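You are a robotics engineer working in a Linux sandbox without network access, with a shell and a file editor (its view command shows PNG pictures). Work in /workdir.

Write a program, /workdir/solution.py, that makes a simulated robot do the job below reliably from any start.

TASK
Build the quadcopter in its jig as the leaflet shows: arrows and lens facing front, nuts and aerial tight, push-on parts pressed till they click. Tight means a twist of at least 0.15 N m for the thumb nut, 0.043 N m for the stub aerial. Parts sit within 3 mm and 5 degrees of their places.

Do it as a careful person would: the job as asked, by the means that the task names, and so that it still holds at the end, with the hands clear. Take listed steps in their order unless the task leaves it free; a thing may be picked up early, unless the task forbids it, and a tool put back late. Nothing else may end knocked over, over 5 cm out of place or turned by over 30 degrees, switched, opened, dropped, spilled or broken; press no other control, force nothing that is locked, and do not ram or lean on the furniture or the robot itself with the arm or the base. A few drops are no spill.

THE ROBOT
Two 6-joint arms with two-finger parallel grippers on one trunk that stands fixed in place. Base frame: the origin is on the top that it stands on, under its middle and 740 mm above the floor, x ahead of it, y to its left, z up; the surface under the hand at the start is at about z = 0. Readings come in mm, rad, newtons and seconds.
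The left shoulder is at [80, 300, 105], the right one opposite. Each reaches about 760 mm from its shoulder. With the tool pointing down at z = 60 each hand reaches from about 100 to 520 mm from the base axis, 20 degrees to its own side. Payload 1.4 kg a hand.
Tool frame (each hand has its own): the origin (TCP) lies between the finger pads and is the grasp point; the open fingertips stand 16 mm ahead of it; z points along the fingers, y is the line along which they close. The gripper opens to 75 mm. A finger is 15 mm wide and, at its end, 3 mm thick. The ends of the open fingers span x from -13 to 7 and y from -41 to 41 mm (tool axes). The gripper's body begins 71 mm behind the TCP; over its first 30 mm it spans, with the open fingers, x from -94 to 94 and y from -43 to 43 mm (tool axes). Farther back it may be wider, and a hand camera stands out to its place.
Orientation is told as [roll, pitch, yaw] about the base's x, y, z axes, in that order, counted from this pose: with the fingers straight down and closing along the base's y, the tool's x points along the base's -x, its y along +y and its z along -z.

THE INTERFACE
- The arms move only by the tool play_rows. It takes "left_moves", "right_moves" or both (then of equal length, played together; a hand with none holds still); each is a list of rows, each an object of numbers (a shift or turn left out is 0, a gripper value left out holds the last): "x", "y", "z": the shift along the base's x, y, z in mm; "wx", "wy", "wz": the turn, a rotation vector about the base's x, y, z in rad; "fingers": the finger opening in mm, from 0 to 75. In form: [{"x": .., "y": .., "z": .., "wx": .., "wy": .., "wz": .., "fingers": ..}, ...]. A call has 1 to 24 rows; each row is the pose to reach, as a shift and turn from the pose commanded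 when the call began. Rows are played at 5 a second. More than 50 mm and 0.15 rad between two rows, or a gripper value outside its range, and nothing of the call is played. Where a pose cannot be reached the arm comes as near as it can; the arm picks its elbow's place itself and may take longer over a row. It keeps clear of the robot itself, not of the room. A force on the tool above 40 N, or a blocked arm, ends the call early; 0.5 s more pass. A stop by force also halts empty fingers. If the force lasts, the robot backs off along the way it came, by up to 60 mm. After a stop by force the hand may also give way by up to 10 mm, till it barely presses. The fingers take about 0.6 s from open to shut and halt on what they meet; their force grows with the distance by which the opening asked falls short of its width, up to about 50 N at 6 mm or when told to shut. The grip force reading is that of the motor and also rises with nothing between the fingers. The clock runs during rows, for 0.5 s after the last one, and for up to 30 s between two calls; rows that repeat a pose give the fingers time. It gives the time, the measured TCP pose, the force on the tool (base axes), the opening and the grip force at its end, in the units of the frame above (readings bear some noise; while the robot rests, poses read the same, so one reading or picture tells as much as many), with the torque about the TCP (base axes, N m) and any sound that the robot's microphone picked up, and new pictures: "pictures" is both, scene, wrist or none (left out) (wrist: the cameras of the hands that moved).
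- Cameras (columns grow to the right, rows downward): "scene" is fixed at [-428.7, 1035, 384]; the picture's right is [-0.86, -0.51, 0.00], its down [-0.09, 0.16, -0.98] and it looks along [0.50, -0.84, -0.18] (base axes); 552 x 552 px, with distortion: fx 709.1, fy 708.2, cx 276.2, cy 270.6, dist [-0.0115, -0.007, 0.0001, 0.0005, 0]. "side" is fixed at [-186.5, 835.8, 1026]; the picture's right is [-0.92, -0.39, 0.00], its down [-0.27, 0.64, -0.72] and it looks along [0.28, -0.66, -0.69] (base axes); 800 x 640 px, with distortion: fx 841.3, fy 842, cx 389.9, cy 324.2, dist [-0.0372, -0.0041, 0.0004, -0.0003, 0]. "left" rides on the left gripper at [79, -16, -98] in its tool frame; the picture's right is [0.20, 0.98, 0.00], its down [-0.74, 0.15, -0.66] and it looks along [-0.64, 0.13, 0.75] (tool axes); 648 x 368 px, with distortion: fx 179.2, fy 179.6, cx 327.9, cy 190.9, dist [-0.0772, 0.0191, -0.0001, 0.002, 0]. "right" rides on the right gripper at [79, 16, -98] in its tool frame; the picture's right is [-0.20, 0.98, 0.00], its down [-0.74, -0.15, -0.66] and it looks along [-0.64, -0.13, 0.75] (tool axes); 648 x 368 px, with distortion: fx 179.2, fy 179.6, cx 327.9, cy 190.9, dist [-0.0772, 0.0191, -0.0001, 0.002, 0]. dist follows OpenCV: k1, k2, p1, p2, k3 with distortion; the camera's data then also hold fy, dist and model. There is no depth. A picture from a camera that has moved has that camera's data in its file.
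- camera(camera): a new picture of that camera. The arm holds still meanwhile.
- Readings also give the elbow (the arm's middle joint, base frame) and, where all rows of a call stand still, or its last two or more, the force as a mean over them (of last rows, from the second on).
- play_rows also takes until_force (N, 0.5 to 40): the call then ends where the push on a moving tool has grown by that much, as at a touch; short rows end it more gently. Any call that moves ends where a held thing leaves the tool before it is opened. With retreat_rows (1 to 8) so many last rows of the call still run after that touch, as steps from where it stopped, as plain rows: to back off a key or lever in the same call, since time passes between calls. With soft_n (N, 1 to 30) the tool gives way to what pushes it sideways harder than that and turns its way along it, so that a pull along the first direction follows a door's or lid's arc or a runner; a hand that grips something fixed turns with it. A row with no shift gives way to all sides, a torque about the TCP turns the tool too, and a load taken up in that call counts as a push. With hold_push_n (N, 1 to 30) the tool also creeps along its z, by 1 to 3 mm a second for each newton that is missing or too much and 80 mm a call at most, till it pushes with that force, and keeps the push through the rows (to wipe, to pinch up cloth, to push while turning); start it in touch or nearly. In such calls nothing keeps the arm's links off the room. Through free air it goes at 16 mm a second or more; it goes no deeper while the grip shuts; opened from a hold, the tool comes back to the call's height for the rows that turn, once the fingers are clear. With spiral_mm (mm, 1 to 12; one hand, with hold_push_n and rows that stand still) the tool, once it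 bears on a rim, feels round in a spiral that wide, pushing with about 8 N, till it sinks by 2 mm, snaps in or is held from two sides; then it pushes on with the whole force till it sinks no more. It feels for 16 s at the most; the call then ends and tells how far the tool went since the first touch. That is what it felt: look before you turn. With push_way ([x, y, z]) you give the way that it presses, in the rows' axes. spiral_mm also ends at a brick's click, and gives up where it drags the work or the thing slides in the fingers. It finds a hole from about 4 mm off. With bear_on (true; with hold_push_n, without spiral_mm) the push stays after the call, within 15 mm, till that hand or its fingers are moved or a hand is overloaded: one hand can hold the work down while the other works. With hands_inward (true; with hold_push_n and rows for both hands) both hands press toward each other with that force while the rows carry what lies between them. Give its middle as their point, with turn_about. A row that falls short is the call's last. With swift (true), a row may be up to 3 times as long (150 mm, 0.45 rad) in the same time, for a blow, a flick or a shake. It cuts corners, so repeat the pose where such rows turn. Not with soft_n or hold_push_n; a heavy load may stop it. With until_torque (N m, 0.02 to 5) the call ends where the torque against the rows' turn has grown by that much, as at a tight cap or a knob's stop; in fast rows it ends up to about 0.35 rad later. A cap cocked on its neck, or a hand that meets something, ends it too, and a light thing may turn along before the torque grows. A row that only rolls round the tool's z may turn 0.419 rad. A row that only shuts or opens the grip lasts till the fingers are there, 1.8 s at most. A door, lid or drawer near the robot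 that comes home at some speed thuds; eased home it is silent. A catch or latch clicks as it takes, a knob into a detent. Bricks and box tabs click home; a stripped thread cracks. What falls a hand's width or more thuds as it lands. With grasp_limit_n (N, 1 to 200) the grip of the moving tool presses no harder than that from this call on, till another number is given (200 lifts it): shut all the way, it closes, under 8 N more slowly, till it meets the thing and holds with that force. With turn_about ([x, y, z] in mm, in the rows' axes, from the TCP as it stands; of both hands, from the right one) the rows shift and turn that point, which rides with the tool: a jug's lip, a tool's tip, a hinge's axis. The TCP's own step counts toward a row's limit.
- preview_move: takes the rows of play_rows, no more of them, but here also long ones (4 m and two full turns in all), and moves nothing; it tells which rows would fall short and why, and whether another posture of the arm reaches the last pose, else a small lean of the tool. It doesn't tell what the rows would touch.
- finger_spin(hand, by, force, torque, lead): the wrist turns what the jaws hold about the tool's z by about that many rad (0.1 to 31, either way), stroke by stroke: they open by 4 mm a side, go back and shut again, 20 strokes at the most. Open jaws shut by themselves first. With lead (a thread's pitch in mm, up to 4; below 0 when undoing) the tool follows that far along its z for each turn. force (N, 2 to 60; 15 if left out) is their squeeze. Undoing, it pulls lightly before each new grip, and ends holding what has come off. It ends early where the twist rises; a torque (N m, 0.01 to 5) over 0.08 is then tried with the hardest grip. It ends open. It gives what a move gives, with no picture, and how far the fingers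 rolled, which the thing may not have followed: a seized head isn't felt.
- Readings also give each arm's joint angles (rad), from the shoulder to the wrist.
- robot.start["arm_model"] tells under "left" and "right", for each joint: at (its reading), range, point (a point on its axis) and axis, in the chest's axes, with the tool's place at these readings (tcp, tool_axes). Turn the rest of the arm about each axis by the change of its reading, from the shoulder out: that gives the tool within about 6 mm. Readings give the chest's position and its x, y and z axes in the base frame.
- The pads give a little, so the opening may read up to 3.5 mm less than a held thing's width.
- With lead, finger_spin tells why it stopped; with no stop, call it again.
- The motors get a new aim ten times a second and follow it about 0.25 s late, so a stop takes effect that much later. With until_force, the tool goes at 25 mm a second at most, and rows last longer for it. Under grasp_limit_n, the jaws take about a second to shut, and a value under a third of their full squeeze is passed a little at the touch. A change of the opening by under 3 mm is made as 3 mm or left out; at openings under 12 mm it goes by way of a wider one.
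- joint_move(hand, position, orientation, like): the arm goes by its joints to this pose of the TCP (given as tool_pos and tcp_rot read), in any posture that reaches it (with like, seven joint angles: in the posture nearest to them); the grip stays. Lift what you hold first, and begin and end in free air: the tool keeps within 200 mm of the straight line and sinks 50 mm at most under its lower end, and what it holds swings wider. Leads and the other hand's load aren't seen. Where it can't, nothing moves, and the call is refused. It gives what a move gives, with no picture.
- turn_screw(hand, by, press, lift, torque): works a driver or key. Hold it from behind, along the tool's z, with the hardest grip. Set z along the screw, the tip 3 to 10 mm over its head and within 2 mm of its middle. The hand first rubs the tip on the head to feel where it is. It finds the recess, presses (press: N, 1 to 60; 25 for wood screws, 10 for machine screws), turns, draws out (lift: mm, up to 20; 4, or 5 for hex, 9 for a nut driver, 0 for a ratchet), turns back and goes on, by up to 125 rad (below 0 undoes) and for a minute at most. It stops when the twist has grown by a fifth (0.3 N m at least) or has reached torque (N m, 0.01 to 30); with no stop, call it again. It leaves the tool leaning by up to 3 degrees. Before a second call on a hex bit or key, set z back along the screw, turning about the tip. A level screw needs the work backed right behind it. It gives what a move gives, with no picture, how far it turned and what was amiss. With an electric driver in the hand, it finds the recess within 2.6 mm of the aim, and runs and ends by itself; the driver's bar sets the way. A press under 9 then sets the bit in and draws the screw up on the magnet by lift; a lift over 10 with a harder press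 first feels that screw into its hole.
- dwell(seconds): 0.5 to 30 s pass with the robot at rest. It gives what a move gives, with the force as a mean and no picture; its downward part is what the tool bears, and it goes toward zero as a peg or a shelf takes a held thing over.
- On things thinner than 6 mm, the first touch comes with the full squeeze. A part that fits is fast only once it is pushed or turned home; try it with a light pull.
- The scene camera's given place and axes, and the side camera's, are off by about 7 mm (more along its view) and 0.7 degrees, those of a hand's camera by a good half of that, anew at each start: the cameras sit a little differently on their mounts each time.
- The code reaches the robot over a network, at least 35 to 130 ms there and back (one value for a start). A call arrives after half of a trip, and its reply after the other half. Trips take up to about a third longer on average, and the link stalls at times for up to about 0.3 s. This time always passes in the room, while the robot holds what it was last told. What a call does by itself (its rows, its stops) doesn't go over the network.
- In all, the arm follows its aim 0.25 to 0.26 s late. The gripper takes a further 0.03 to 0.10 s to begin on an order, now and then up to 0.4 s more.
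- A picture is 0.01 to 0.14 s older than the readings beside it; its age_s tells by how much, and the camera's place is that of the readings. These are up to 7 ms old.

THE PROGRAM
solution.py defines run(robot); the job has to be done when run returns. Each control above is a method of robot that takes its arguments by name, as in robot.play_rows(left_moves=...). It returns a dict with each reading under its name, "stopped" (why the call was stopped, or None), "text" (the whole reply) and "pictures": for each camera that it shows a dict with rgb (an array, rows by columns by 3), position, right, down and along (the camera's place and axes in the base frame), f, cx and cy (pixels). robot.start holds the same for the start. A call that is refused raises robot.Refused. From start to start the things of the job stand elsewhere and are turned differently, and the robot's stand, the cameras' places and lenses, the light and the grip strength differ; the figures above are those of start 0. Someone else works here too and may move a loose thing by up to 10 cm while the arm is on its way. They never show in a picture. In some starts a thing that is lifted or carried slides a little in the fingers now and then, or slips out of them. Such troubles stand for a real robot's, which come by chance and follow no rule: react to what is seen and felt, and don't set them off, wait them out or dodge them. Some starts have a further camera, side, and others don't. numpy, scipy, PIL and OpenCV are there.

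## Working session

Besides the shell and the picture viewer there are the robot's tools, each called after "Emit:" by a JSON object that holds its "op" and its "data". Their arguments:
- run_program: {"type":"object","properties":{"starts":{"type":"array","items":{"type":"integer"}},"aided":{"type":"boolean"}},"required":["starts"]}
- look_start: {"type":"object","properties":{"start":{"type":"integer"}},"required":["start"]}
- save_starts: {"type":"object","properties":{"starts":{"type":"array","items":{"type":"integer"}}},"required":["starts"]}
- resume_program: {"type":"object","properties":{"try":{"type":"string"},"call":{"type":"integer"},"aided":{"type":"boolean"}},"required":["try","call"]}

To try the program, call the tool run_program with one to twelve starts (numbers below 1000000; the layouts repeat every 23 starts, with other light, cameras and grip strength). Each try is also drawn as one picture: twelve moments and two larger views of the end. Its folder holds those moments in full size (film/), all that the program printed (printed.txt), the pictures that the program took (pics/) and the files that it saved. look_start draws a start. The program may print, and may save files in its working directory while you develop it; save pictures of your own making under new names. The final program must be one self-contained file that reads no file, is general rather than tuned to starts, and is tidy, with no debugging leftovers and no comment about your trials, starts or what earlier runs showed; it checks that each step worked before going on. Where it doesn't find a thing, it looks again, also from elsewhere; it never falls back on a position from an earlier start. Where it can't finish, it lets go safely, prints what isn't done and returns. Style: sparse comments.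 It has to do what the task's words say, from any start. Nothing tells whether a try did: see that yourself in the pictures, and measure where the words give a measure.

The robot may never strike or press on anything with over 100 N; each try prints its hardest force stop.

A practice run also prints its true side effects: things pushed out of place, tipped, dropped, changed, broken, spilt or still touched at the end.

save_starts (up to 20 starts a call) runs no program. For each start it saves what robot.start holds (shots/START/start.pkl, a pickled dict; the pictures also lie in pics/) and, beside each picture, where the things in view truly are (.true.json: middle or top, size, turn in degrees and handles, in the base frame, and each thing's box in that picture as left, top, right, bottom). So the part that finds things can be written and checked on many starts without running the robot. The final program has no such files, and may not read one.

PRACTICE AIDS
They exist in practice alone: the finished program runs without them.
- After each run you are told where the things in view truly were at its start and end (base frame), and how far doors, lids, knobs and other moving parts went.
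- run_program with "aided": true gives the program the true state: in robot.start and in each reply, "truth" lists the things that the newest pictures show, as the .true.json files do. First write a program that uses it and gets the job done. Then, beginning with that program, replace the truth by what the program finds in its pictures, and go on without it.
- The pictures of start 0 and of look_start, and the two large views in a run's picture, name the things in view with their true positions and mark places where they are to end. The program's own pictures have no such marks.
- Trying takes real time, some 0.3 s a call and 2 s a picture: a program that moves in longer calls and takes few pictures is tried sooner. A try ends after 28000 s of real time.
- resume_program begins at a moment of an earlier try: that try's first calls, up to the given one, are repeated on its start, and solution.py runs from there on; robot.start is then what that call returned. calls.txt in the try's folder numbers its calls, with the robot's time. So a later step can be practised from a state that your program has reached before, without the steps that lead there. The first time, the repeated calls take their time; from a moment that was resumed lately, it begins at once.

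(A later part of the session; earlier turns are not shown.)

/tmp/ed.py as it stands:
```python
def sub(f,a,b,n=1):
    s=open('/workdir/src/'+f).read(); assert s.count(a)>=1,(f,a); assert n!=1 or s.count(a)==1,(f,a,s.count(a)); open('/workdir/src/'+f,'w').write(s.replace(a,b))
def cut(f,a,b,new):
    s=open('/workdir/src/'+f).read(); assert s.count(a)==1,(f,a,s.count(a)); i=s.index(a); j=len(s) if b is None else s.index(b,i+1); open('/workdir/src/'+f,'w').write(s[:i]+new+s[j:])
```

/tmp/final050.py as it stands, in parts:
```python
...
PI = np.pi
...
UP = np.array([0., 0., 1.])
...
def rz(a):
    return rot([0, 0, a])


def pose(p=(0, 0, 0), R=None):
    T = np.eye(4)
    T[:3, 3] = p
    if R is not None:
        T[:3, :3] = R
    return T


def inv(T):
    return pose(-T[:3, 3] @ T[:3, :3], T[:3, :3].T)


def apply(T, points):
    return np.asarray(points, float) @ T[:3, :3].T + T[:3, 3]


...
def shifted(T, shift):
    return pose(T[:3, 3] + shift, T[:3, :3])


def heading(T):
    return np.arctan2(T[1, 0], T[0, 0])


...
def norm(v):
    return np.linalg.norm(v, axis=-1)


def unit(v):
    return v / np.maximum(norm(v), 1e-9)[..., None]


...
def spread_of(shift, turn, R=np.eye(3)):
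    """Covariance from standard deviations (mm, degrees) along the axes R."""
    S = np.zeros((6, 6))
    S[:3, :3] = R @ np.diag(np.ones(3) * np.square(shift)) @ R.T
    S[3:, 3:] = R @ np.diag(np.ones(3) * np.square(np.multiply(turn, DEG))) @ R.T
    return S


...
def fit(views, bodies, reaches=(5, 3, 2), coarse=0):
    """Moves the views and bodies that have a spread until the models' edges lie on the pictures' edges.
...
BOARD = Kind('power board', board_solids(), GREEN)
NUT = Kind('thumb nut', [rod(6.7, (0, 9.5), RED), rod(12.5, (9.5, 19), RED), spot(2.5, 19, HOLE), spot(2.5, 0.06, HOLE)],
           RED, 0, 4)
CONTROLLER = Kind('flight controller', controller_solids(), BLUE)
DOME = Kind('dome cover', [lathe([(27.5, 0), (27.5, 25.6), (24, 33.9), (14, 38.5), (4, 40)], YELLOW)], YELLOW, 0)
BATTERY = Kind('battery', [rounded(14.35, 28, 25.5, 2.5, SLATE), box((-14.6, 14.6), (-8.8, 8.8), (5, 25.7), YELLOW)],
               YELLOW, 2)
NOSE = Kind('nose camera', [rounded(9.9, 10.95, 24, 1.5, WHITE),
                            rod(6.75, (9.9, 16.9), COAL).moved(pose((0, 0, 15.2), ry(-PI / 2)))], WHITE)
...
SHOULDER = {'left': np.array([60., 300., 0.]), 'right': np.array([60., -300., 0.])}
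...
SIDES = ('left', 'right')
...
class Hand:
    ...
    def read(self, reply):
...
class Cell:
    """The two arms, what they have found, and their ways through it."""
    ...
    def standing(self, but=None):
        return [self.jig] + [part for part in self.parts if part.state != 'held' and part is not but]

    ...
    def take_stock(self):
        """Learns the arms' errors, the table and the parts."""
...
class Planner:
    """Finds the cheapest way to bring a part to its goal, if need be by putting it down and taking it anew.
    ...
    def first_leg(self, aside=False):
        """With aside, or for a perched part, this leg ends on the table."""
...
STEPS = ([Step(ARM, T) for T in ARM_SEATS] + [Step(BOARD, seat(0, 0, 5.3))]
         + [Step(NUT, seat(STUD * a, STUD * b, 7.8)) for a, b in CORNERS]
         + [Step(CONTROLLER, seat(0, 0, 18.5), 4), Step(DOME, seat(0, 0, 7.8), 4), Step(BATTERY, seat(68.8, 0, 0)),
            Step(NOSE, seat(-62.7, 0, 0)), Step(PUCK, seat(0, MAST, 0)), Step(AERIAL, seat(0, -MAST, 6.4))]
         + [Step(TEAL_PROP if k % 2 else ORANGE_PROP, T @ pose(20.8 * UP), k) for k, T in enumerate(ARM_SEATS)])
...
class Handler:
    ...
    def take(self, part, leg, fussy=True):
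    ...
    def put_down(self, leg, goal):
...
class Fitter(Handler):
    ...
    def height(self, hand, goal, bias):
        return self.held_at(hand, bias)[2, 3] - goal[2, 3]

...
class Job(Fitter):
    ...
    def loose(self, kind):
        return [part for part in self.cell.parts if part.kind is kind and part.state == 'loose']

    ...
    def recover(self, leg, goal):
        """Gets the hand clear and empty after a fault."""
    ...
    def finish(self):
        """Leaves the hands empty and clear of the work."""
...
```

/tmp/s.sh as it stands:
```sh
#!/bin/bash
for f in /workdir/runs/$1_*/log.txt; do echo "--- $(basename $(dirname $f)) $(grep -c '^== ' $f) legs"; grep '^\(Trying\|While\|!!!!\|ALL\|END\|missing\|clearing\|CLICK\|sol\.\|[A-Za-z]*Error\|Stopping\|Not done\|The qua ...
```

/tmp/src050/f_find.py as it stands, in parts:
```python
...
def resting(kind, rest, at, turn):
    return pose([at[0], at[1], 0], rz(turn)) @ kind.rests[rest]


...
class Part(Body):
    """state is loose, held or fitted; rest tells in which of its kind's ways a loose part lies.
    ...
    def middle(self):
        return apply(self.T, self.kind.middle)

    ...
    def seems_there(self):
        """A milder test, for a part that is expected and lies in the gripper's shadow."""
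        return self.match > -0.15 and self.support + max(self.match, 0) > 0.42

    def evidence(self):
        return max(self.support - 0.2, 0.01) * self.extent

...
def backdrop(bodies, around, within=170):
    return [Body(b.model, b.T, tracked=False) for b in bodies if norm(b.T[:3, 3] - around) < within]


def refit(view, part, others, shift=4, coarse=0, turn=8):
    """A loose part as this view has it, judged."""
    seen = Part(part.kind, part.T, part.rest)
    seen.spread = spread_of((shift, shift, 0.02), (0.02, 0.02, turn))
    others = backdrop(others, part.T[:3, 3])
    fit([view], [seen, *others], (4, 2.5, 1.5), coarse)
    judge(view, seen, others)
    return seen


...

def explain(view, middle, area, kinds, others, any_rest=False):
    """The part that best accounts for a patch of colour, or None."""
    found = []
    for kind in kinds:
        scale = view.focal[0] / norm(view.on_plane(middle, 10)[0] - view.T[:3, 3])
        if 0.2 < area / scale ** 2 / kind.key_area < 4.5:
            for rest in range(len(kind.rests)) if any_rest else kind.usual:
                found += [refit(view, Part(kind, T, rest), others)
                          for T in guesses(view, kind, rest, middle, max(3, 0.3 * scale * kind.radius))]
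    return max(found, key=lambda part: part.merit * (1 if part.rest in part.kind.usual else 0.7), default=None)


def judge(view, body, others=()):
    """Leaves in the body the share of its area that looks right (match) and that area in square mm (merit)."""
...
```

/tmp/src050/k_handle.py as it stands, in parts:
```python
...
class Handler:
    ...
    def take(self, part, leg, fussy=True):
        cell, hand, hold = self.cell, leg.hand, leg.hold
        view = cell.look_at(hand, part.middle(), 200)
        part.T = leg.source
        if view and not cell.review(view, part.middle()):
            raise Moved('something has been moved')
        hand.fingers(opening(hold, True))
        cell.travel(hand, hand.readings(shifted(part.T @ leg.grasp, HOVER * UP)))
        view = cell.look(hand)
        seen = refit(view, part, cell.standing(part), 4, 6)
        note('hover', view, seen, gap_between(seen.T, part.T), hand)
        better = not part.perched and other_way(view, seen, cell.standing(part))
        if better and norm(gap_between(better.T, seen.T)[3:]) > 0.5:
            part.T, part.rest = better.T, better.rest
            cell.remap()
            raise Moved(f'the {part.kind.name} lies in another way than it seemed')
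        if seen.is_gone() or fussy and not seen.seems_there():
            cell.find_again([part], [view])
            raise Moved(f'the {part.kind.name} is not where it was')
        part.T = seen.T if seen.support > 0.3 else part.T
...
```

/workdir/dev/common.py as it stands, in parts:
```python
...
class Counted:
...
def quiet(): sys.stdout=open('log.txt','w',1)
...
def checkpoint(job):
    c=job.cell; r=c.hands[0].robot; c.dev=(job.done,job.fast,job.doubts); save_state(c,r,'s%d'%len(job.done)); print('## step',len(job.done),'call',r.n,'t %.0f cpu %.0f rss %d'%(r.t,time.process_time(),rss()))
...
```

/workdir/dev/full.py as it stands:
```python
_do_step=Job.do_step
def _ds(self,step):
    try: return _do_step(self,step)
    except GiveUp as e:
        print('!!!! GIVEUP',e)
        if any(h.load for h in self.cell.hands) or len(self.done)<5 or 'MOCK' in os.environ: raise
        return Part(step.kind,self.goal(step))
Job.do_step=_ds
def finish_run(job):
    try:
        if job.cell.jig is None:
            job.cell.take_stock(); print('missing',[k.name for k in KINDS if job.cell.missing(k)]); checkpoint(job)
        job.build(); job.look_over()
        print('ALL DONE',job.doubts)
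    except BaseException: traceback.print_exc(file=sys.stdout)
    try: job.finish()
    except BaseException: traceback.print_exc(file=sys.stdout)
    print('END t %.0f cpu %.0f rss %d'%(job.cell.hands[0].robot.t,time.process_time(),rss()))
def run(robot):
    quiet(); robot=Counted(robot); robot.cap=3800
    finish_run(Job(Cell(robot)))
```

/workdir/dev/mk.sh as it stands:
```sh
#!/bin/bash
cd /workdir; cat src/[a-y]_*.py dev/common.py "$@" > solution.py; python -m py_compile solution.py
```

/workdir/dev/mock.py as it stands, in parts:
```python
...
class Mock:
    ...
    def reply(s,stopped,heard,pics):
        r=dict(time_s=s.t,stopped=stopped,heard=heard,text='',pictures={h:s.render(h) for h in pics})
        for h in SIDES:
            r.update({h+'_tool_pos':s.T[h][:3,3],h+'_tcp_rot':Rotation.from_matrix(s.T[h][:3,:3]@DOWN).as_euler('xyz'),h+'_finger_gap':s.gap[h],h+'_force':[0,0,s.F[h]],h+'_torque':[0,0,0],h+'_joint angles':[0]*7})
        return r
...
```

```bash
cd /workdir; cat > /tmp/fix1.py <<'EOF'
exec(open('/tmp/ed.py').read())
f='f_find.py'
cut(f,"def refit(view","def explain(",'''def refit(view, part, others, shift=4, coarse=0, turn=8, lift=0):
    """A loose part as this view has it, judged. lift is the doubt about its height."""
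    seen, ray = Part(part.kind, part.T, part.rest), part.middle() - view.T[:3, 3]
    seen.spread = spread_of((shift, shift, 0.02), (0.02, 0.02, turn))
    seen.spread[:3, :3] += np.outer(ray, ray) * (lift / min(ray[2], -1)) ** 2
    others = backdrop(others, part.T[:3, 3])
    fit([view], [seen, *others], (4, 2.5, 1.5), coarse)
    judge(view, seen, others)
    return seen


def ranged(view, seen, others):
    """In a grazing view a small error in height misplaces a part by much, so its size has to tell its distance."""
    ray = seen.middle() - view.T[:3, 3]
    if not -0.6 < unit(ray)[2] < -0.1:
        return seen
    best = max((refit(view, Part(seen.kind, shifted(seen.T, rise * ray / ray[2]), seen.rest), others, 2, lift=3)
                for rise in (-3, 0, 3, 5)), key=lambda part: part.support)
    return best if best.support > max(seen.support + 0.1, 0.45) else seen


def other_way(view, seen, others):
    """For a part that looks much the same lying in other ways: one that suits a close view clearly better, or None."""
    kind, found = seen.kind, []
    if kind in (BOARD, CONTROLLER, NOSE, NUT, DOME, BATTERY):
        ground = seen.T @ inv(kind.rests[seen.rest])
        for rest, T in enumerate(kind.rests):
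            for quarter in range(4 if kind.fold or abs(T[2, 2]) < 0.9 else 1):
                found.append(refit(view, Part(kind, ground @ pose(R=rz(quarter * PI / 2)) @ T, rest), others, 4, 2))
    best = max(found, key=Part.evidence, default=None)
    return best if best and best.seems_there() and best.evidence() > 1.2 * seen.evidence() else None


''')
f='k_handle.py'
sub(f,"""        seen = refit(view, part, cell.standing(part), 4, 6)
""","""        others = cell.standing(part)
        seen = ranged(view, refit(view, part, others, 4, 6), others)
""")
sub(f,"better = not part.perched and other_way(view, seen, cell.standing(part))","better = fussy and not part.perched and other_way(view, seen, others)")
EOF
python /tmp/fix1.py; cat dev/e22.py | head -40 | cut -c1-200; grep -n "def take" -A32 src/k_handle.py | sed -n 8,24p
```

```text
def truths(c,kind,near):
    out=[]
    for h in sorted(c.hands,key=lambda h:-h.reply['time_s'])[:1]:
        out+=[(t['centre'],t.get('yaw'),t.get('tilt')) for t in h.reply.get('truth',[]) if kind.name in t['name']]
    return sorted(out,key=lambda t:norm(near[:2]-t[0][:2]))[:1]
def drop_trial(job,rng,kind,where):
    c=job.cell; goal=job.goal(next(s for s in STEPS[::-1] if s.kind is kind))
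    ok=[p for p in job.loose(kind) if p.rest in kind.usual and not p.perched]
    if not ok: return
    part=ok[rng.integers(len(ok))]
    leg=Planner(c,part,goal).first_leg(aside=True)
    if not leg: return
    hand=leg.hand
    try:
        job.take(part,leg)
        for _ in range(300):
            at=c.jig.T[:3,3]+rng.uniform(-95,95,3) if where=='jig' else rng.uniform([150,-300,0],[450,300,0])
            if where!='jig' and abs(at-c.jig.T[:3,3])[:2].max()<140: continue
            T=pose(at*[1,1,0],rz(rng.uniform(0,7))@ry(rng.uniform(0,0.7))@rz(rng.uniform(0,7)))@pose(-part.middle())@part.T
            T=shifted(T,(rng.uniform(20,50 if where=='jig' else 90)-c.heights.above(apply(T,kind.skin),4).min())*UP)
            q=hand.readings(job.tool_for(hand,T))
            if hand.slack(q)>0.05 and c.room(hand,q,4)>3 and c.route(hand,q): break
        else: raise Fault('no drop place')
        c.travel(hand,q)
    except Fault as f:
        print('setup fault',f); job.recover(leg,goal); return
    print('\nDROP',kind.name,'on',where,apply(T,kind.middle).round(),'t %.0f'%c.hands[0].robot.t)
    before=set(c.parts); hand.load=None; hand.fingers(min(hand.gap+16,75)); hand.fingers(10)
    part.T,part.state=pose(hand.tool()[:3,3]*[1,1,0]),'loose'
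    c.find_again([part],[c.look(hand)])
    keep={p for p in before if p.kind is kind and p is not part}; moves=0
    for k in range(9):
        new=[p for p in c.parts if p.kind is kind and p not in keep]
        if not new: print('RESULT lost'); return
        p=new[0]; print('found',p.middle().round(),'rest',p.rest,'perched',p.perched,'tilt %.0f'%(np.arccos(p.T[2,2].clip(-1,1))/DEG),'truth',truths(c,kind,p.middle()),'t %.0f'%c.hands[0].robot.t)
        if not p.perched and p.rest in kind.usual and (kind not in (NOSE,NUT,CONTROLLER,BOARD)): print('RESULT usual after',k); return
        leg=Planner(c,p,goal).next_leg(min(k,6))
        if not leg: print('RESULT no grasp'); return
        print('leg',leg.hand.side,'cost %.1f'%leg.cost,'pen %.1f'%leg.hold.penalty,'to rest',leg.rest,'last',leg.last)
        try:
49-        cell.travel(hand, hand.readings(shifted(part.T @ leg.grasp, HOVER * UP)))
50-        view = cell.look(hand)
51-        others = cell.standing(part)
52-        seen = ranged(view, refit(view, part, others, 4, 6), others)
53-        note('hover', view, seen, gap_between(seen.T, part.T), hand)
54-        better = fussy and not part.perched and other_way(view, seen, others)
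55-        if better and norm(gap_between(better.T, seen.T)[3:]) > 0.5:
56-            part.T, part.rest = better.T, better.rest
57-            cell.remap()
58-            raise Moved(f'the {part.kind.name} lies in another way than it seemed')
59-        if seen.is_gone() or fussy and not seen.seems_there():
60-            cell.find_again([part], [view])
61-            raise Moved(f'the {part.kind.name} is not where it was')
62-        part.T = seen.T if seen.support > 0.3 else part.T
63-        self.descend(hand, part.T @ leg.grasp)
64-        hand.fingers(0)
65-        if not (5 if hold.penalty else hold.width - 4.5) < hand.gap < hold.width + 2:
```

```bash
cd /workdir; cat > /tmp/fix2.py <<'EOF'
exec(open('/tmp/ed.py').read())
sub('f_find.py',"""        ground = seen.T @ inv(kind.rests[seen.rest])
""","""        turn, lift = heading(seen.T @ inv(kind.rests[seen.rest])), apply(seen.T, kind.model.corners)[:, 2].min()
""")
sub('f_find.py',"""                found.append(refit(view, Part(kind, ground @ pose(R=rz(quarter * PI / 2)) @ T, rest), others, 4, 2))
""","""                way = shifted(resting(kind, rest, seen.middle(), turn + quarter * PI / 2), lift * UP)
                found.append(refit(view, Part(kind, way, rest), others, 4, 2))
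""")
EOF
python /tmp/fix2.py; cat > dev/e23.py <<'EOF'
def truths(c,kind,near):
    h=max(c.hands,key=lambda h:h.reply['time_s'])
    out=[(t['centre'],t.get('yaw'),t.get('tilt')) for t in h.reply.get('truth',[]) if kind.name in t['name']]
    return sorted(out,key=lambda t:norm(near[:2]-t[0][:2]))[:1]
def run(robot):
    quiet(); robot=Counted(robot); robot.cap=1200
    job=Job(Cell(robot)); c=job.cell
    try:
        c.take_stock(); checkpoint(job)
        far=lambda p:min(norm(p.middle()-SHOULDER[s]) for s in SIDES)
        for kind in [p.kind for p in sorted(c.parts,key=lambda p:-far(p)) if far(p)>525 or p.kind is CONTROLLER and far(p)>440][:3]:
            goal=job.goal(next(s for s in STEPS[::-1] if s.kind is kind))
            for k in range(4):
                part=max(job.loose(kind),key=far)
                leg=Planner(c,part,goal).first_leg(aside=True)
                if not leg: print('no leg'); break
                print('==',kind.name,part.middle().round(),'cost %.1f pen %.1f'%(leg.cost,leg.hold.penalty),truths(c,kind,part.middle()))
                try:
                    job.take(part,leg,k<2); print('taken',truths(c,kind,part.middle())); job.put_down(leg,goal); print('RESULT ok',truths(c,kind,part.middle()),part.middle().round()); break
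                except Fault as f:
                    print('Trying again',f); job.recover(leg,goal)
    except BaseException: traceback.print_exc(file=sys.stdout)
    job.finish(); print('END t %.0f'%robot.t)
EOF
dev/mk.sh dev/e23.py
```

```text
(no output)
```

Emit:
{"op": "run_program", "data": {"starts": [149,126,134,133], "aided": true}}

```text
start 149: the program ran to its end; ended at 243 s after 88 calls; force stops 0; side effects: none; picture: runs/051_start149/film.png
truly, at the start (base frame, mm): motor arm middle [210.0, 119.0, 14.0], turned 168.0 degrees; motor arm middle [141.0, 250.0, 14.0], turned 100.0 degrees; motor arm middle [354.0, 135.0, 14.0], turned 87.0 degrees; motor arm middle [524.0, 270.0, 14.0], turned 145.0 degrees; power board middle [339.0, -258.0, 10.0], turned -108.0 degrees; small battery middle [419.0, 269.0, 13.0], turned -164.0 degrees; thumb nut middle [257.0, 221.0, 10.0], turned 19.0 degrees; thumb nut middle [244.0, 349.0, 10.0], turned 38.0 degrees; thumb nut middle [351.0, 243.0, 10.0], turned -82.0 degrees; thumb nut middle [306.0, 290.0, 10.0], turned -85.0 degrees; flight controller middle [649.0, -477.0, 5.0], turned -141.0 degrees; dome cover middle [352.0, -386.0, 20.0], turned 3.0 degrees; nose camera middle [352.0, 355.0, 12.0], turned 19.0 degrees; stub aerial middle [425.0, 360.0, 7.0], turned 154.0 degrees; positioning puck middle [463.0, -371.0, 12.0], turned 140.0 degrees; teal propeller middle [159.0, -64.0, 9.0], turned 57.0 degrees
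truly, at the end (base frame, mm): motor arm middle [210.0, 119.0, 14.0], turned 168.0 degrees; motor arm middle [141.0, 250.0, 14.0], turned 100.0 degrees; motor arm middle [354.0, 135.0, 14.0], turned 87.0 degrees; motor arm middle [524.0, 270.0, 14.0], turned 145.0 degrees; power board middle [339.0, -258.0, 10.0], turned -108.0 degrees; small battery middle [419.0, 269.0, 13.0], turned -164.0 degrees; thumb nut middle [257.0, 221.0, 10.0], turned 19.0 degrees; thumb nut middle [244.0, 349.0, 10.0], turned 38.0 degrees; thumb nut middle [351.0, 243.0, 10.0], turned -82.0 degrees; thumb nut middle [306.0, 290.0, 10.0], turned -85.0 degrees; flight controller middle [235.0, 1.0, 5.0], turned 180.0 degrees; dome cover middle [352.0, -386.0, 20.0], turned 3.0 degrees; nose camera middle [352.0, 355.0, 12.0], turned 19.0 degrees; stub aerial middle [425.0, 360.0, 7.0], turned 154.0 degrees; positioning puck middle [410.0, -291.0, 11.0], turned -146.0 degrees; teal propeller middle [159.0, -64.0, 9.0], turned 57.0 degrees

start 126: the program ran to its end; ended at 253 s after 93 calls; force stops 0; side effects: none; picture: runs/051_start126/film.png
truly, at the start (base frame, mm): motor arm middle [210.0, 119.0, 14.0], turned 168.0 degrees; motor arm middle [141.0, 250.0, 14.0], turned 100.0 degrees; motor arm middle [354.0, 135.0, 14.0], turned 87.0 degrees; motor arm middle [524.0, 270.0, 14.0], turned 145.0 degrees; power board middle [339.0, -258.0, 10.0], turned -108.0 degrees; small battery middle [419.0, 269.0, 13.0], turned -164.0 degrees; thumb nut middle [257.0, 221.0, 10.0], turned 19.0 degrees; thumb nut middle [244.0, 349.0, 10.0], turned 38.0 degrees; thumb nut middle [351.0, 243.0, 10.0], turned -82.0 degrees; thumb nut middle [306.0, 290.0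, 10.0], turned -85.0 degrees; flight controller middle [649.0, -477.0, 5.0], turned -141.0 degrees; dome cover middle [352.0, -386.0, 20.0], turned 3.0 degrees; nose camera middle [352.0, 355.0, 12.0], turned 19.0 degrees; stub aerial middle [425.0, 360.0, 7.0], turned 154.0 degrees; positioning puck middle [463.0, -371.0, 12.0], turned 140.0 degrees; teal propeller middle [159.0, -64.0, 9.0], turned 57.0 degrees
truly, at the end (base frame, mm): motor arm middle [210.0, 119.0, 14.0], turned 168.0 degrees; motor arm middle [141.0, 250.0, 14.0], turned 100.0 degrees; motor arm middle [354.0, 135.0, 14.0], turned 87.0 degrees; motor arm middle [524.0, 270.0, 14.0], turned 145.0 degrees; power board middle [339.0, -258.0, 10.0], turned -108.0 degrees; small battery middle [419.0, 269.0, 13.0], turned -164.0 degrees; thumb nut middle [257.0, 221.0, 10.0], turned 19.0 degrees; thumb nut middle [244.0, 349.0, 10.0], turned 38.0 degrees; thumb nut middle [351.0, 243.0, 10.0], turned -82.0 degrees; thumb nut middle [306.0, 290.0, 10.0], turned -85.0 degrees; flight controller middle [149.0, 28.0, 5.0], turned -58.0 degrees; dome cover middle [352.0, -386.0, 20.0], turned 3.0 degrees; nose camera middle [352.0, 355.0, 12.0], turned 19.0 degrees; stub aerial middle [425.0, 360.0, 7.0], turned 154.0 degrees; positioning puck middle [463.0, -371.0, 12.0], turned 140.0 degrees; teal propeller middle [159.0, -64.0, 9.0], turned 57.0 degrees

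start 134: the program ran to its end; ended at 311 s after 123 calls; force stops 0; side effects: none; picture: runs/051_start134/film.png
truly, at the start (base frame, mm): motor arm middle [270.0, 179.0, 14.0], turned -165.0 degrees; motor arm middle [401.0, 233.0, 14.0], turned 4.0 degrees; motor arm middle [165.0, 276.0, 14.0], turned -123.0 degrees; motor arm middle [123.0, 427.0, 14.0], turned 66.0 degrees; power board middle [140.0, 130.0, 10.0], turned -101.0 degrees; small battery middle [363.0, 333.0, 13.0], turned -165.0 degrees; thumb nut middle [217.0, 358.0, 10.0], turned -111.0 degrees; thumb nut middle [209.0, 420.0, 10.0], turned 31.0 degrees; thumb nut middle [256.0, 307.0, 10.0], turned -176.0 degrees; thumb nut middle [295.0, 385.0, 10.0], turned -101.0 degrees; flight controller middle [495.0, -459.0, 5.0], turned 15.0 degrees; dome cover middle [185.0, -162.0, 20.0], turned 126.0 degrees; nose camera middle [298.0, 449.0, 12.0], turned 25.0 degrees; stub aerial middle [449.0, 421.0, 21.0], turned -111.0 degrees; positioning puck middle [384.0, -308.0, 12.0], turned -81.0 degrees; teal propeller middle [196.0, -366.0, 9.0], turned 10.0 degrees
truly, at the end (base frame, mm): motor arm middle [270.0, 179.0, 14.0], turned -165.0 degrees; motor arm middle [401.0, 233.0, 14.0], turned 4.0 degrees; motor arm middle [165.0, 276.0, 14.0], turned -123.0 degrees; motor arm middle [123.0, 427.0, 14.0], turned 66.0 degrees; power board middle [140.0, 130.0, 10.0], turned -101.0 degrees; small battery middle [363.0, 333.0, 13.0], turned -165.0 degrees; thumb nut middle [217.0, 358.0, 10.0], turned -111.0 degrees; thumb nut middle [209.0, 420.0, 10.0], turned 31.0 degrees; thumb nut middle [256.0, 307.0, 10.0], turned -176.0 degrees; thumb nut middle [295.0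, 385.0, 10.0], turned -101.0 degrees; flight controller middle [188.0, 5.0, 5.0], turned -151.0 degrees; dome cover middle [185.0, -162.0, 20.0], turned 126.0 degrees; nose camera middle [298.0, 449.0, 12.0], turned 25.0 degrees; stub aerial middle [449.0, 421.0, 21.0], turned -111.0 degrees; positioning puck middle [384.0, -308.0, 12.0], turned -81.0 degrees; teal propeller middle [196.0, -366.0, 9.0], turned 10.0 degrees

start 133: the program ran to its end; ended at 257 s after 93 calls; force stops 0; side effects: none; picture: runs/051_start133/film.png
truly, at the start (base frame, mm): motor arm middle [416.0, 99.0, 14.0], turned -90.0 degrees; motor arm middle [193.0, 158.0, 14.0], turned -149.0 degrees; motor arm middle [185.0, -60.0, 14.0], turned 125.0 degrees; motor arm middle [354.0, 166.0, 14.0], turned 87.0 degrees; power board middle [652.0, -407.0, 10.0], turned -121.0 degrees; small battery middle [436.0, 230.0, 13.0], turned 121.0 degrees; thumb nut middle [279.0, 164.0, 10.0], turned -126.0 degrees; thumb nut middle [214.0, 227.0, 10.0], turned -62.0 degrees; thumb nut middle [441.0, 305.0, 10.0], turned -109.0 degrees; thumb nut middle [292.0, 308.0, 10.0], turned -113.0 degrees; flight controller middle [283.0, -425.0, 5.0], turned 176.0 degrees; dome cover middle [155.0, -398.0, 20.0], turned 43.0 degrees; nose camera middle [527.0, 324.0, 12.0], turned 79.0 degrees; stub aerial middle [297.0, 253.0, 7.0], turned -30.0 degrees; positioning puck middle [367.0, -201.0, 11.0], turned -64.0 degrees; teal propeller middle [364.0, -461.0, 9.0], turned 75.0 degrees
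truly, at the end (base frame, mm): motor arm middle [416.0, 99.0, 14.0], turned -90.0 degrees; motor arm middle [193.0, 158.0, 14.0], turned -149.0 degrees; motor arm middle [185.0, -60.0, 14.0], turned 125.0 degrees; motor arm middle [354.0, 166.0, 14.0], turned 87.0 degrees; power board middle [178.0, 46.0, 10.0], turned -31.0 degrees; small battery middle [436.0, 230.0, 13.0], turned 121.0 degrees; thumb nut middle [279.0, 164.0, 10.0], turned -126.0 degrees; thumb nut middle [214.0, 227.0, 10.0], turned -62.0 degrees; thumb nut middle [441.0, 305.0, 10.0], turned -109.0 degrees; thumb nut middle [292.0, 308.0, 10.0], turned -113.0 degrees; flight controller middle [283.0, -425.0, 5.0], turned 176.0 degrees; dome cover middle [155.0, -398.0, 20.0], turned 43.0 degrees; nose camera middle [527.0, 324.0, 12.0], turned 79.0 degrees; stub aerial middle [297.0, 253.0, 7.0], turned -30.0 degrees; positioning puck middle [367.0, -201.0, 11.0], turned -64.0 degrees; teal propeller middle [364.0, -461.0, 9.0], turned 75.0 degrees
```

```bash
cd /workdir; for f in runs/051_*/log.txt; do echo "--- $f"; grep -v '^\(##\|down\|left\|held\)' $f | cut -c1-150; done
```

```text
--- runs/051_start126/log.txt
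== flight controller [ 657. -480.    4.] cost 12.0 pen 2.1 [([649.0, -477.0, 5.0], -141.0, 0)]
hover #0 sup 0.73 ext 361 match 0.59 shown 1.00 [ 0.  -2.   2.6  0.  -0.  -0.3] gap 53.0 F [-1.   0.5  0.2]
closed #1 sup 0.11 ext 294 match 0.15 shown 0.99 [ 1.8  0.4  0.  -0.   0.  -0. ] gap 31.4 F [0.1 0.7 0.6] [-0.2 -0.   0.1 -0.1  0.   0.1]
taken [([657.0, -476.0, 23.0], -169.0, 6)]
RESULT ok [([149.0, 28.0, 5.0], -58.0, 0)] [155.  29.   4.]
END t 253
--- runs/051_start133/log.txt
== power board [ 648. -403.    3.] cost 8.9 pen 1.1 [([652.0, -407.0, 10.0], -121.0, 0)]
hover #0 sup 0.63 ext 1225 match 0.41 shown 1.00 [ 0.5  0.   2.  -0.  -0.   0.1] gap 40.0 F [ 1.2 -0.5 -0.1]
closed #1 sup 0.57 ext 1120 match 0.29 shown 0.97 [ 2.5 -0.6 -0.  -0.   0.   0.3] gap 25.7 F [-0.9 -0.4  1.1] [ 0.2  0.1 -0.1  0.1  0.3 -0. ]
taken [([654.0, -407.0, 29.0], -107.0, 1)]
RESULT ok [([178.0, 46.0, 10.0], -31.0, 0)] [171.  49.   3.]
END t 257
--- runs/051_start134/log.txt
== teal propeller [ 599. -309.    7.] cost 6.4 pen 0.0 [([196.0, -366.0, 9.0], 10.0, 0)]
hover #0 sup 0.83 ext 178 match 0.74 shown 1.00 [-0.  -0.3 -0.  -0.   0.  -0. ] gap 25.9 F [-1.4 -0.6 -0.3]
closed #1 sup 0.71 ext 132 match 0.67 shown 0.95 [ 0.4 -0.2  0.  -0.  -0.   0.2] gap 11.8 F [-0.3  0.4  0.4] [ 0.6 -0.3  0.5  0.1 -0.2 -0.3]
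taken [([196.0, -366.0, 9.0], 10.0, 0)]
RESULT ok [([196.0, -366.0, 9.0], 10.0, 0)] [134.  11.   7.]
== flight controller [ 506. -457.    4.] cost 9.8 pen 1.1 [([495.0, -459.0, 5.0], 15.0, 0)]
hover #4 sup 0.57 ext 356 match 0.58 shown 1.00 [-0.4 -3.3  0.  -0.   0.   0.1] gap 45.8 F [-0.6 -1.2 -0.2]
closed #5 sup 0.31 ext 305 match 0.50 shown 1.00 [-0.  -2.4  0.   0.   0.   0. ] gap 30.8 F [-0.2  1.4  2.1] [-0.2  0.2 -0.4  0.2  0.3 -0.1]
taken [([494.0, -462.0, 24.0], 1.0, 1)]
RESULT ok [([188.0, 5.0, 5.0], -151.0, 0)] [194.   9.   4.]
END t 311
--- runs/051_start149/log.txt
== flight controller [ 658. -481.    4.] cost 12.0 pen 2.1 [([649.0, -477.0, 5.0], -141.0, 0)]
hover #0 sup 0.63 ext 311 match 0.54 shown 1.00 [ 0.6 -1.9  2.2  0.  -0.   0.4] gap 53.0 F [-1.4  0.8  0.2]
closed #1 sup 0.35 ext 220 match 0.36 shown 0.98 [ 6.1  1.2  0.  -0.   0.  -0. ] gap 31.0 F [-0.9  0.5  1.1] [-0.3 -0.4 -1.1 -0.1  0.4 -0.4]
taken [([654.0, -476.0, 20.0], -168.0, 1)]
RESULT ok [([235.0, 1.0, 5.0], 180.0, 0)] [244.   1.   4.]
END t 243
```

```bash
cd /workdir; dev/mk.sh dev/full.py
```

```text
(no output)
```

Emit:
{"op": "run_program", "data": {"starts": [141,147], "aided": true}}

```text
start 141: the program ran to its end; ended at 3440 s after 1818 calls; force stops 1, the hardest at 40 N; side effects: quad frame was pushed out of place; quad prop2 is still touched; picture: runs/052_start141/film.png
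truly, at the start (base frame, mm): motor arm middle [87.0, 46.0, 14.0], turned -100.0 degrees; motor arm middle [162.0, 415.0, 14.0], turned -92.0 degrees; motor arm middle [171.0, 277.0, 14.0], turned -91.0 degrees; motor arm middle [396.0, 164.0, 14.0], turned -27.0 degrees; power board middle [262.0, -173.0, 10.0], turned -26.0 degrees; small battery middle [294.0, 238.0, 13.0], turned -128.0 degrees; thumb nut middle [226.0, 240.0, 10.0], turned -116.0 degrees; thumb nut middle [328.0, 377.0, 10.0], turned 3.0 degrees; thumb nut middle [268.0, 357.0, 10.0], turned -88.0 degrees; thumb nut middle [250.0, 446.0, 10.0], turned -92.0 degrees; flight controller middle [154.0, -351.0, 5.0], turned -179.0 degrees; dome cover middle [283.0, -336.0, 20.0], turned -26.0 degrees; nose camera middle [412.0, 307.0, 12.0], turned 110.0 degrees; stub aerial middle [392.0, 464.0, 7.0], turned 119.0 degrees; positioning puck middle [127.0, -40.0, 12.0], turned 92.0 degrees; teal propeller middle [57.0, -137.0, 9.0], turned -94.0 degrees
truly, at the end (base frame, mm): motor arm middle [140.0, 291.0, 39.0], turned -178.0 degrees; motor arm middle [205.0, 220.0, 83.0], turned -89.0 degrees; motor arm middle [266.0, 297.0, 121.0], turned 2.0 degrees; motor arm middle [200.0, 369.0, 76.0], turned 93.0 degrees; power board middle [202.0, 295.0, 80.0], turned -49.0 degrees; small battery middle [242.0, 345.0, 103.0], turned -48.0 degrees; thumb nut middle [160.0, 293.0, 57.0], turned -88.0 degrees; thumb nut middle [241.0, 296.0, 109.0], turned -70.0 degrees; thumb nut middle [200.0, 343.0, 81.0], turned -63.0 degrees; thumb nut middle [202.0, 247.0, 85.0], turned -13.0 degrees; flight controller middle [197.0, 295.0, 88.0], turned -49.0 degrees; dome cover middle [194.0, 295.0, 91.0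], turned 121.0 degrees; nose camera middle [165.0, 246.0, 55.0], turned -48.0 degrees; stub aerial middle [232.0, 254.0, 116.0], turned 175.0 degrees; positioning puck middle [165.0, 335.0, 58.0], turned 39.0 degrees; teal propeller middle [214.0, 83.0, 7.0], turned -74.0 degrees

start 147: the program ran to its end; ended at 2196 s after 1148 calls; force stops 0; side effects: none; picture: runs/052_start147/film.png
truly, at the start (base frame, mm): motor arm middle [164.0, 255.0, 14.0], turned -78.0 degrees; motor arm middle [239.0, 231.0, 14.0], turned 98.0 degrees; motor arm middle [659.0, 396.0, 14.0], turned -55.0 degrees; motor arm middle [355.0, 265.0, 14.0], turned -55.0 degrees; power board middle [172.0, 59.0, 10.0], turned -17.0 degrees; small battery middle [432.0, 362.0, 13.0], turned 34.0 degrees; thumb nut middle [271.0, 404.0, 10.0], turned 94.0 degrees; thumb nut middle [268.0, 454.0, 10.0], turned -62.0 degrees; thumb nut middle [267.0, 318.0, 10.0], turned -55.0 degrees; thumb nut middle [407.0, 427.0, 10.0], turned -77.0 degrees; flight controller middle [396.0, -269.0, 5.0], turned 156.0 degrees; dome cover middle [169.0, -321.0, 20.0], turned -62.0 degrees; nose camera middle [71.0, 454.0, 12.0], turned -83.0 degrees; stub aerial middle [357.0, 352.0, 21.0], turned -123.0 degrees; positioning puck middle [454.0, -366.0, 12.0], turned 171.0 degrees; teal propeller middle [232.0, -56.0, 9.0], turned 172.0 degrees
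truly, at the end (base frame, mm): motor arm middle [331.0, 18.0, 44.0], turned -136.0 degrees; motor arm middle [438.0, 123.0, 44.0], turned 45.0 degrees; motor arm middle [333.0, 123.0, 44.0], turned 135.0 degrees; motor arm middle [437.0, 17.0, 44.0], turned -47.0 degrees; power board middle [385.0, 70.0, 44.0], turned -91.0 degrees; small battery middle [454.0, 70.0, 43.0], turned 90.0 degrees; thumb nut middle [419.0, 104.0, 47.0], turned 6.0 degrees; thumb nut middle [419.0, 36.0, 47.0], turned 179.0 degrees; thumb nut middle [351.0, 36.0, 47.0], turned -7.0 degrees; thumb nut middle [351.0, 104.0, 47.0], turned 178.0 degrees; dome cover middle [385.0, 70.0, 58.0], turned 24.0 degrees; nose camera middle [318.0, 71.0, 43.0], turned -90.0 degrees; stub aerial middle [384.0, 10.0, 57.0], turned 176.0 degrees; positioning puck middle [386.0, 130.0, 47.0], turned -82.0 degrees; teal propeller middle [463.0, -12.0, 60.0], turned 133.0 degrees; orange propeller middle [304.0, -9.0, 60.0], turned 44.0 degrees
```

```bash
cd /workdir; /tmp/s.sh 052; grep -h -B3 -A2 "^held up" runs/052_*/log.txt | cut -c1-420 | head -30
```

```text
--- 052_start141 46 legs
      1 missing []
      2 Trying again: the left arm has no free way.
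      1 Trying again: the orange propeller has not clicked.
      7 Trying again: the fingers have shut on 0 mm, which is not the orange propeller.
      1 Trying again: the orange propeller is not where it was.
      1 Trying again: something has been moved.
      1 Trying again: the orange propeller has not clicked.
      1 Trying again: the fingers have shut on 0 mm, which is not the orange propeller.
      1 !!!! GIVEUP the orange propeller could not be fitted
      2 Trying again: the teal propeller does not go into its place.
      1 Trying again: the left arm was held up on its way.
      3 While recovering: the left arm was held up on its way.
      1 !!!! GIVEUP the teal propeller could not be put down
      1 sol.Fault: the left arm was held up on its way
--- 052_start147 25 legs
      1 missing []
      1 ALL DONE []
      1 END t 2196 cpu 187 rss 269
hover #263 sup 0.64 ext 199 match 0.71 shown 1.00 [ 0.1 -0.4  0.  -0.  -0.   0.1] gap 26.4 F [0.9 0.  1.4]
closed #264 sup 0.55 ext 159 match 0.60 shown 0.90 [ 0.3 -0.3  0.   0.  -0.   0. ] gap 11.8 F [ 1.1 -0.3  0.3] [-0.3  0.  -0.   0.3  0.2  0.1]
held #265 sup 0.55 ext 161 match 0.60 shown 0.90 [ 0. -0.  0.  0. -0.  0.] [0.85 0.73] slid 0.0
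held up stops so far: 1, the hardest at 40 N [-0.29  0.19  1.9   0.98  1.55 -0.3 ] [-0.3   0.22  1.92  0.99  1.59 -0.33] gap 11.5 F [1.4 0.9 5.4]
Trying again: the left arm was held up on its way.
held up stops so far: 1, the hardest at 40 N [-1.17  0.22  1.83  0.99  1.6  -0.16] [-1.16  0.24  1.88  0.99  1.6  -0.15] gap 11.5 F [ 1.6 -4.1 11. ]
While recovering: the left arm was held up on its way.
held up stops so far: 1, the hardest at 40 N [-1.17  0.21  1.84  0.99  1.6  -0.16] [-1.17  0.24  1.88  0.99  1.6  -0.15] gap 11.5 F [ 1.3 -2.3 10.1]
While recovering: the left arm was held up on its way.
held up stops so far: 1, the hardest at 40 N [-1.17  0.21  1.84  0.98  1.6  -0.16] [-1.17  0.24  1.88  0.99  1.6  -0.15] gap 11.5 F [ 2.  -2.7  9.7]
While recovering: the left arm was held up on its way.
!!!! GIVEUP the teal propeller could not be put down
--
  File "solution.py", line 2587, in recover
    raise GiveUp(f'the {leg.hand.load.kind.name} could not be put down')
sol.GiveUp: the teal propeller could not be put down
held up stops so far: 1, the hardest at 40 N [-1.33  0.31  1.78  1.1   1.64  0.66] [-1.32  0.32  1.78  1.02  1.6   0.74] gap 11.8 F [-2.2  1.5  3.5]
While recovering: the left arm was held up on its way.
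held up stops so far: 1, the hardest at 40 N [-1.33  0.31  1.79  1.09  1.64  0.67] [-1.32  0.32  1.78  1.02  1.6   0.74] gap 11.8 F [-3.8  0.   5.1]
While recovering: the left arm was held up on its way.
held up stops so far: 1, the hardest at 40 N [-1.33  0.3   1.79  1.09  1.64  0.68] [-1.32  0.32  1.78  1.02  1.6   0.74] gap 11.8 F [-3.1  2.3  5.7]
While recovering: the left arm was held up on its way.
held up stops so far: 1, the hardest at 40 N [-0.01 -0.23  1.82  1.3   1.56  0.02] [ 0.   -0.25  1.8   1.35  1.57  0.  ] gap 11.8 F [ 0.2 -0.2 -4.5]
END t 3440 cpu 399 rss 277
```

```bash
cd /workdir; cp /tmp/final050.py solution.py; f=runs/052_start141/log.txt; n=$(grep -n "^== orange" $f | head -1 | cut -d: -f1); grep -n "^== \(orange\|teal\)\|^Trying\|^## step 1[5-9]\|^!!!" $f | cut -c1-125 | head -24; echo; grep -A60 "^== nose" runs/052_start147/log.txt | grep "push\|fitted\|^==" | cut -c1-170 | head -12
```

```text
394:## step 15 call 1036 t 2018 cpu 165 rss 276
395:== orange propeller [ 507. -333.] right via cost 4.7 pen 0.0 tilt 0/0 t 2018.3
401:== orange propeller [156.  -1.] left last cost 0.4 pen 0.0 tilt 0/0 t 2054.7
418:## step 16 call 1094 t 2110 cpu 172 rss 276
419:== teal propeller [ 400. -182.] right last cost 0.5 pen 0.0 tilt 0/0 t 2109.5
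434:## step 17 call 1125 t 2160 cpu 176 rss 276
435:== orange propeller [407. -93.] left via cost 8.1 pen 0.0 tilt 27/27 t 2160.1
436:Trying again: the left arm has no free way.
437:== orange propeller [407. -94.] left via cost 14.1 pen 0.0 tilt 27/27 t 2176.8
438:Trying again: the left arm has no free way.
439:== orange propeller [407. -94.] left via cost 9.1 pen 2.4 tilt 14/14 t 2182.4
446:== orange propeller [157.  -0.] right last cost 0.3 pen 0.0 tilt 0/0 t 2218.7
464:Trying again: the orange propeller has not clicked.
465:== orange propeller [245. -59.] right via cost 4.6 pen 0.0 tilt 0/0 t 2300.9
467:Trying again: the fingers have shut on 0 mm, which is not the orange propeller.
468:== orange propeller [240. -61.] left via cost 4.8 pen 0.0 tilt 0/0 t 2323.2
470:Trying again: the fingers have shut on 0 mm, which is not the orange propeller.
471:== orange propeller [239. -67.] right via cost 4.9 pen 0.0 tilt 9/9 t 2346.9
473:Trying again: the fingers have shut on 0 mm, which is not the orange propeller.
474:== orange propeller [236. -66.] left via cost 5.1 pen 0.0 tilt 0/0 t 2370.5
476:Trying again: the fingers have shut on 0 mm, which is not the orange propeller.
477:== orange propeller [239. -61.] left via cost 7.2 pen 0.0 tilt 18/18 t 2398.5
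479:Trying again: the fingers have shut on 0 mm, which is not the orange propeller.
480:== orange propeller [243. -63.] left via cost 7.3 pen 0.0 tilt 18/18 t 2422.7

== nose camera [ 69. 458.] left last cost 4.7 pen 0.0 tilt 9/9 t 1510.0
 push 8 sunk -0.5 [ 0.2  0.4 -0.4  0.1 -0.  -0. ] gap 21.1 F [-0.8 -0.1  9.1]  TRUE [[314.0, 67.0, 47.0], -90.0, 0]
 push 13 sunk -0.8 [ 0.3  0.7 -0.7  0.4  0.1  0. ] gap 21.1 F [-1.1  0.5 13.6]  TRUE [[314.0, 67.0, 47.0], -90.0, 1]
 push 17 sunk -1.0 [ 0.4  0.8 -0.9  0.4  0.  -0. ] gap 21.1 F [-1.1 -0.1 15.1]  TRUE [[315.0, 67.0, 47.0], -90.0, 0]
 push 20 sunk -0.8 [ 0.4  0.5 -1.4  0.4  0.  -0.1] gap 21.1 F [-1.2  1.1 19.5]  TRUE [[315.0, 67.0, 47.0], -90.0, 0]
 push 23 sunk -0.9 [ 0.6  0.7 -1.6  0.5  0.  -0.1] gap 21.1 F [-1.6  0.7 22.1]  TRUE [[315.0, 67.0, 47.0], -90.0, 0]
 push 8 sunk -0.7 [ 0.3  0.5 -0.2  0.2 -0.1 -0.1] gap 21.1 F [ 0.4 -0.4  8. ]  TRUE [[315.0, 71.0, 47.0], -89.0, 0]
 push 13 sunk -0.7 [ 0.6  0.9 -0.7  0.3 -0.1 -0.1] gap 21.1 F [-1.2 -0.3 13.9]  TRUE [[315.0, 71.0, 47.0], -89.0, 0]
 push 17 sunk -0.9 [ 0.6  1.1 -1.   0.4 -0.1 -0.2] gap 21.1 F [-0.3 -1.1 18. ]  TRUE [[315.0, 71.0, 47.0], -89.0, 0]
 push 20 sunk -1.1 [ 0.8  1.3 -1.2  0.3 -0.2 -0.1] gap 21.1 F [-1.2  0.9 21. ]  TRUE [[315.0, 71.0, 47.0], -89.0, 0]
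 push 23 sunk -1.2 [ 1.   1.4 -1.3  0.6  0.  -0.1] gap 21.1 F [-1.9  0.9 22.1]  TRUE [[315.0, 71.0, 47.0], -89.0, 0]
 push 8 sunk -0.4 [-0.2 -0.2 -0.5  0.1  0.3  0. ] gap 21.1 F [0.  0.9 7.3]  TRUE [[313.0, 65.0, 47.0], -90.0, 1]
```

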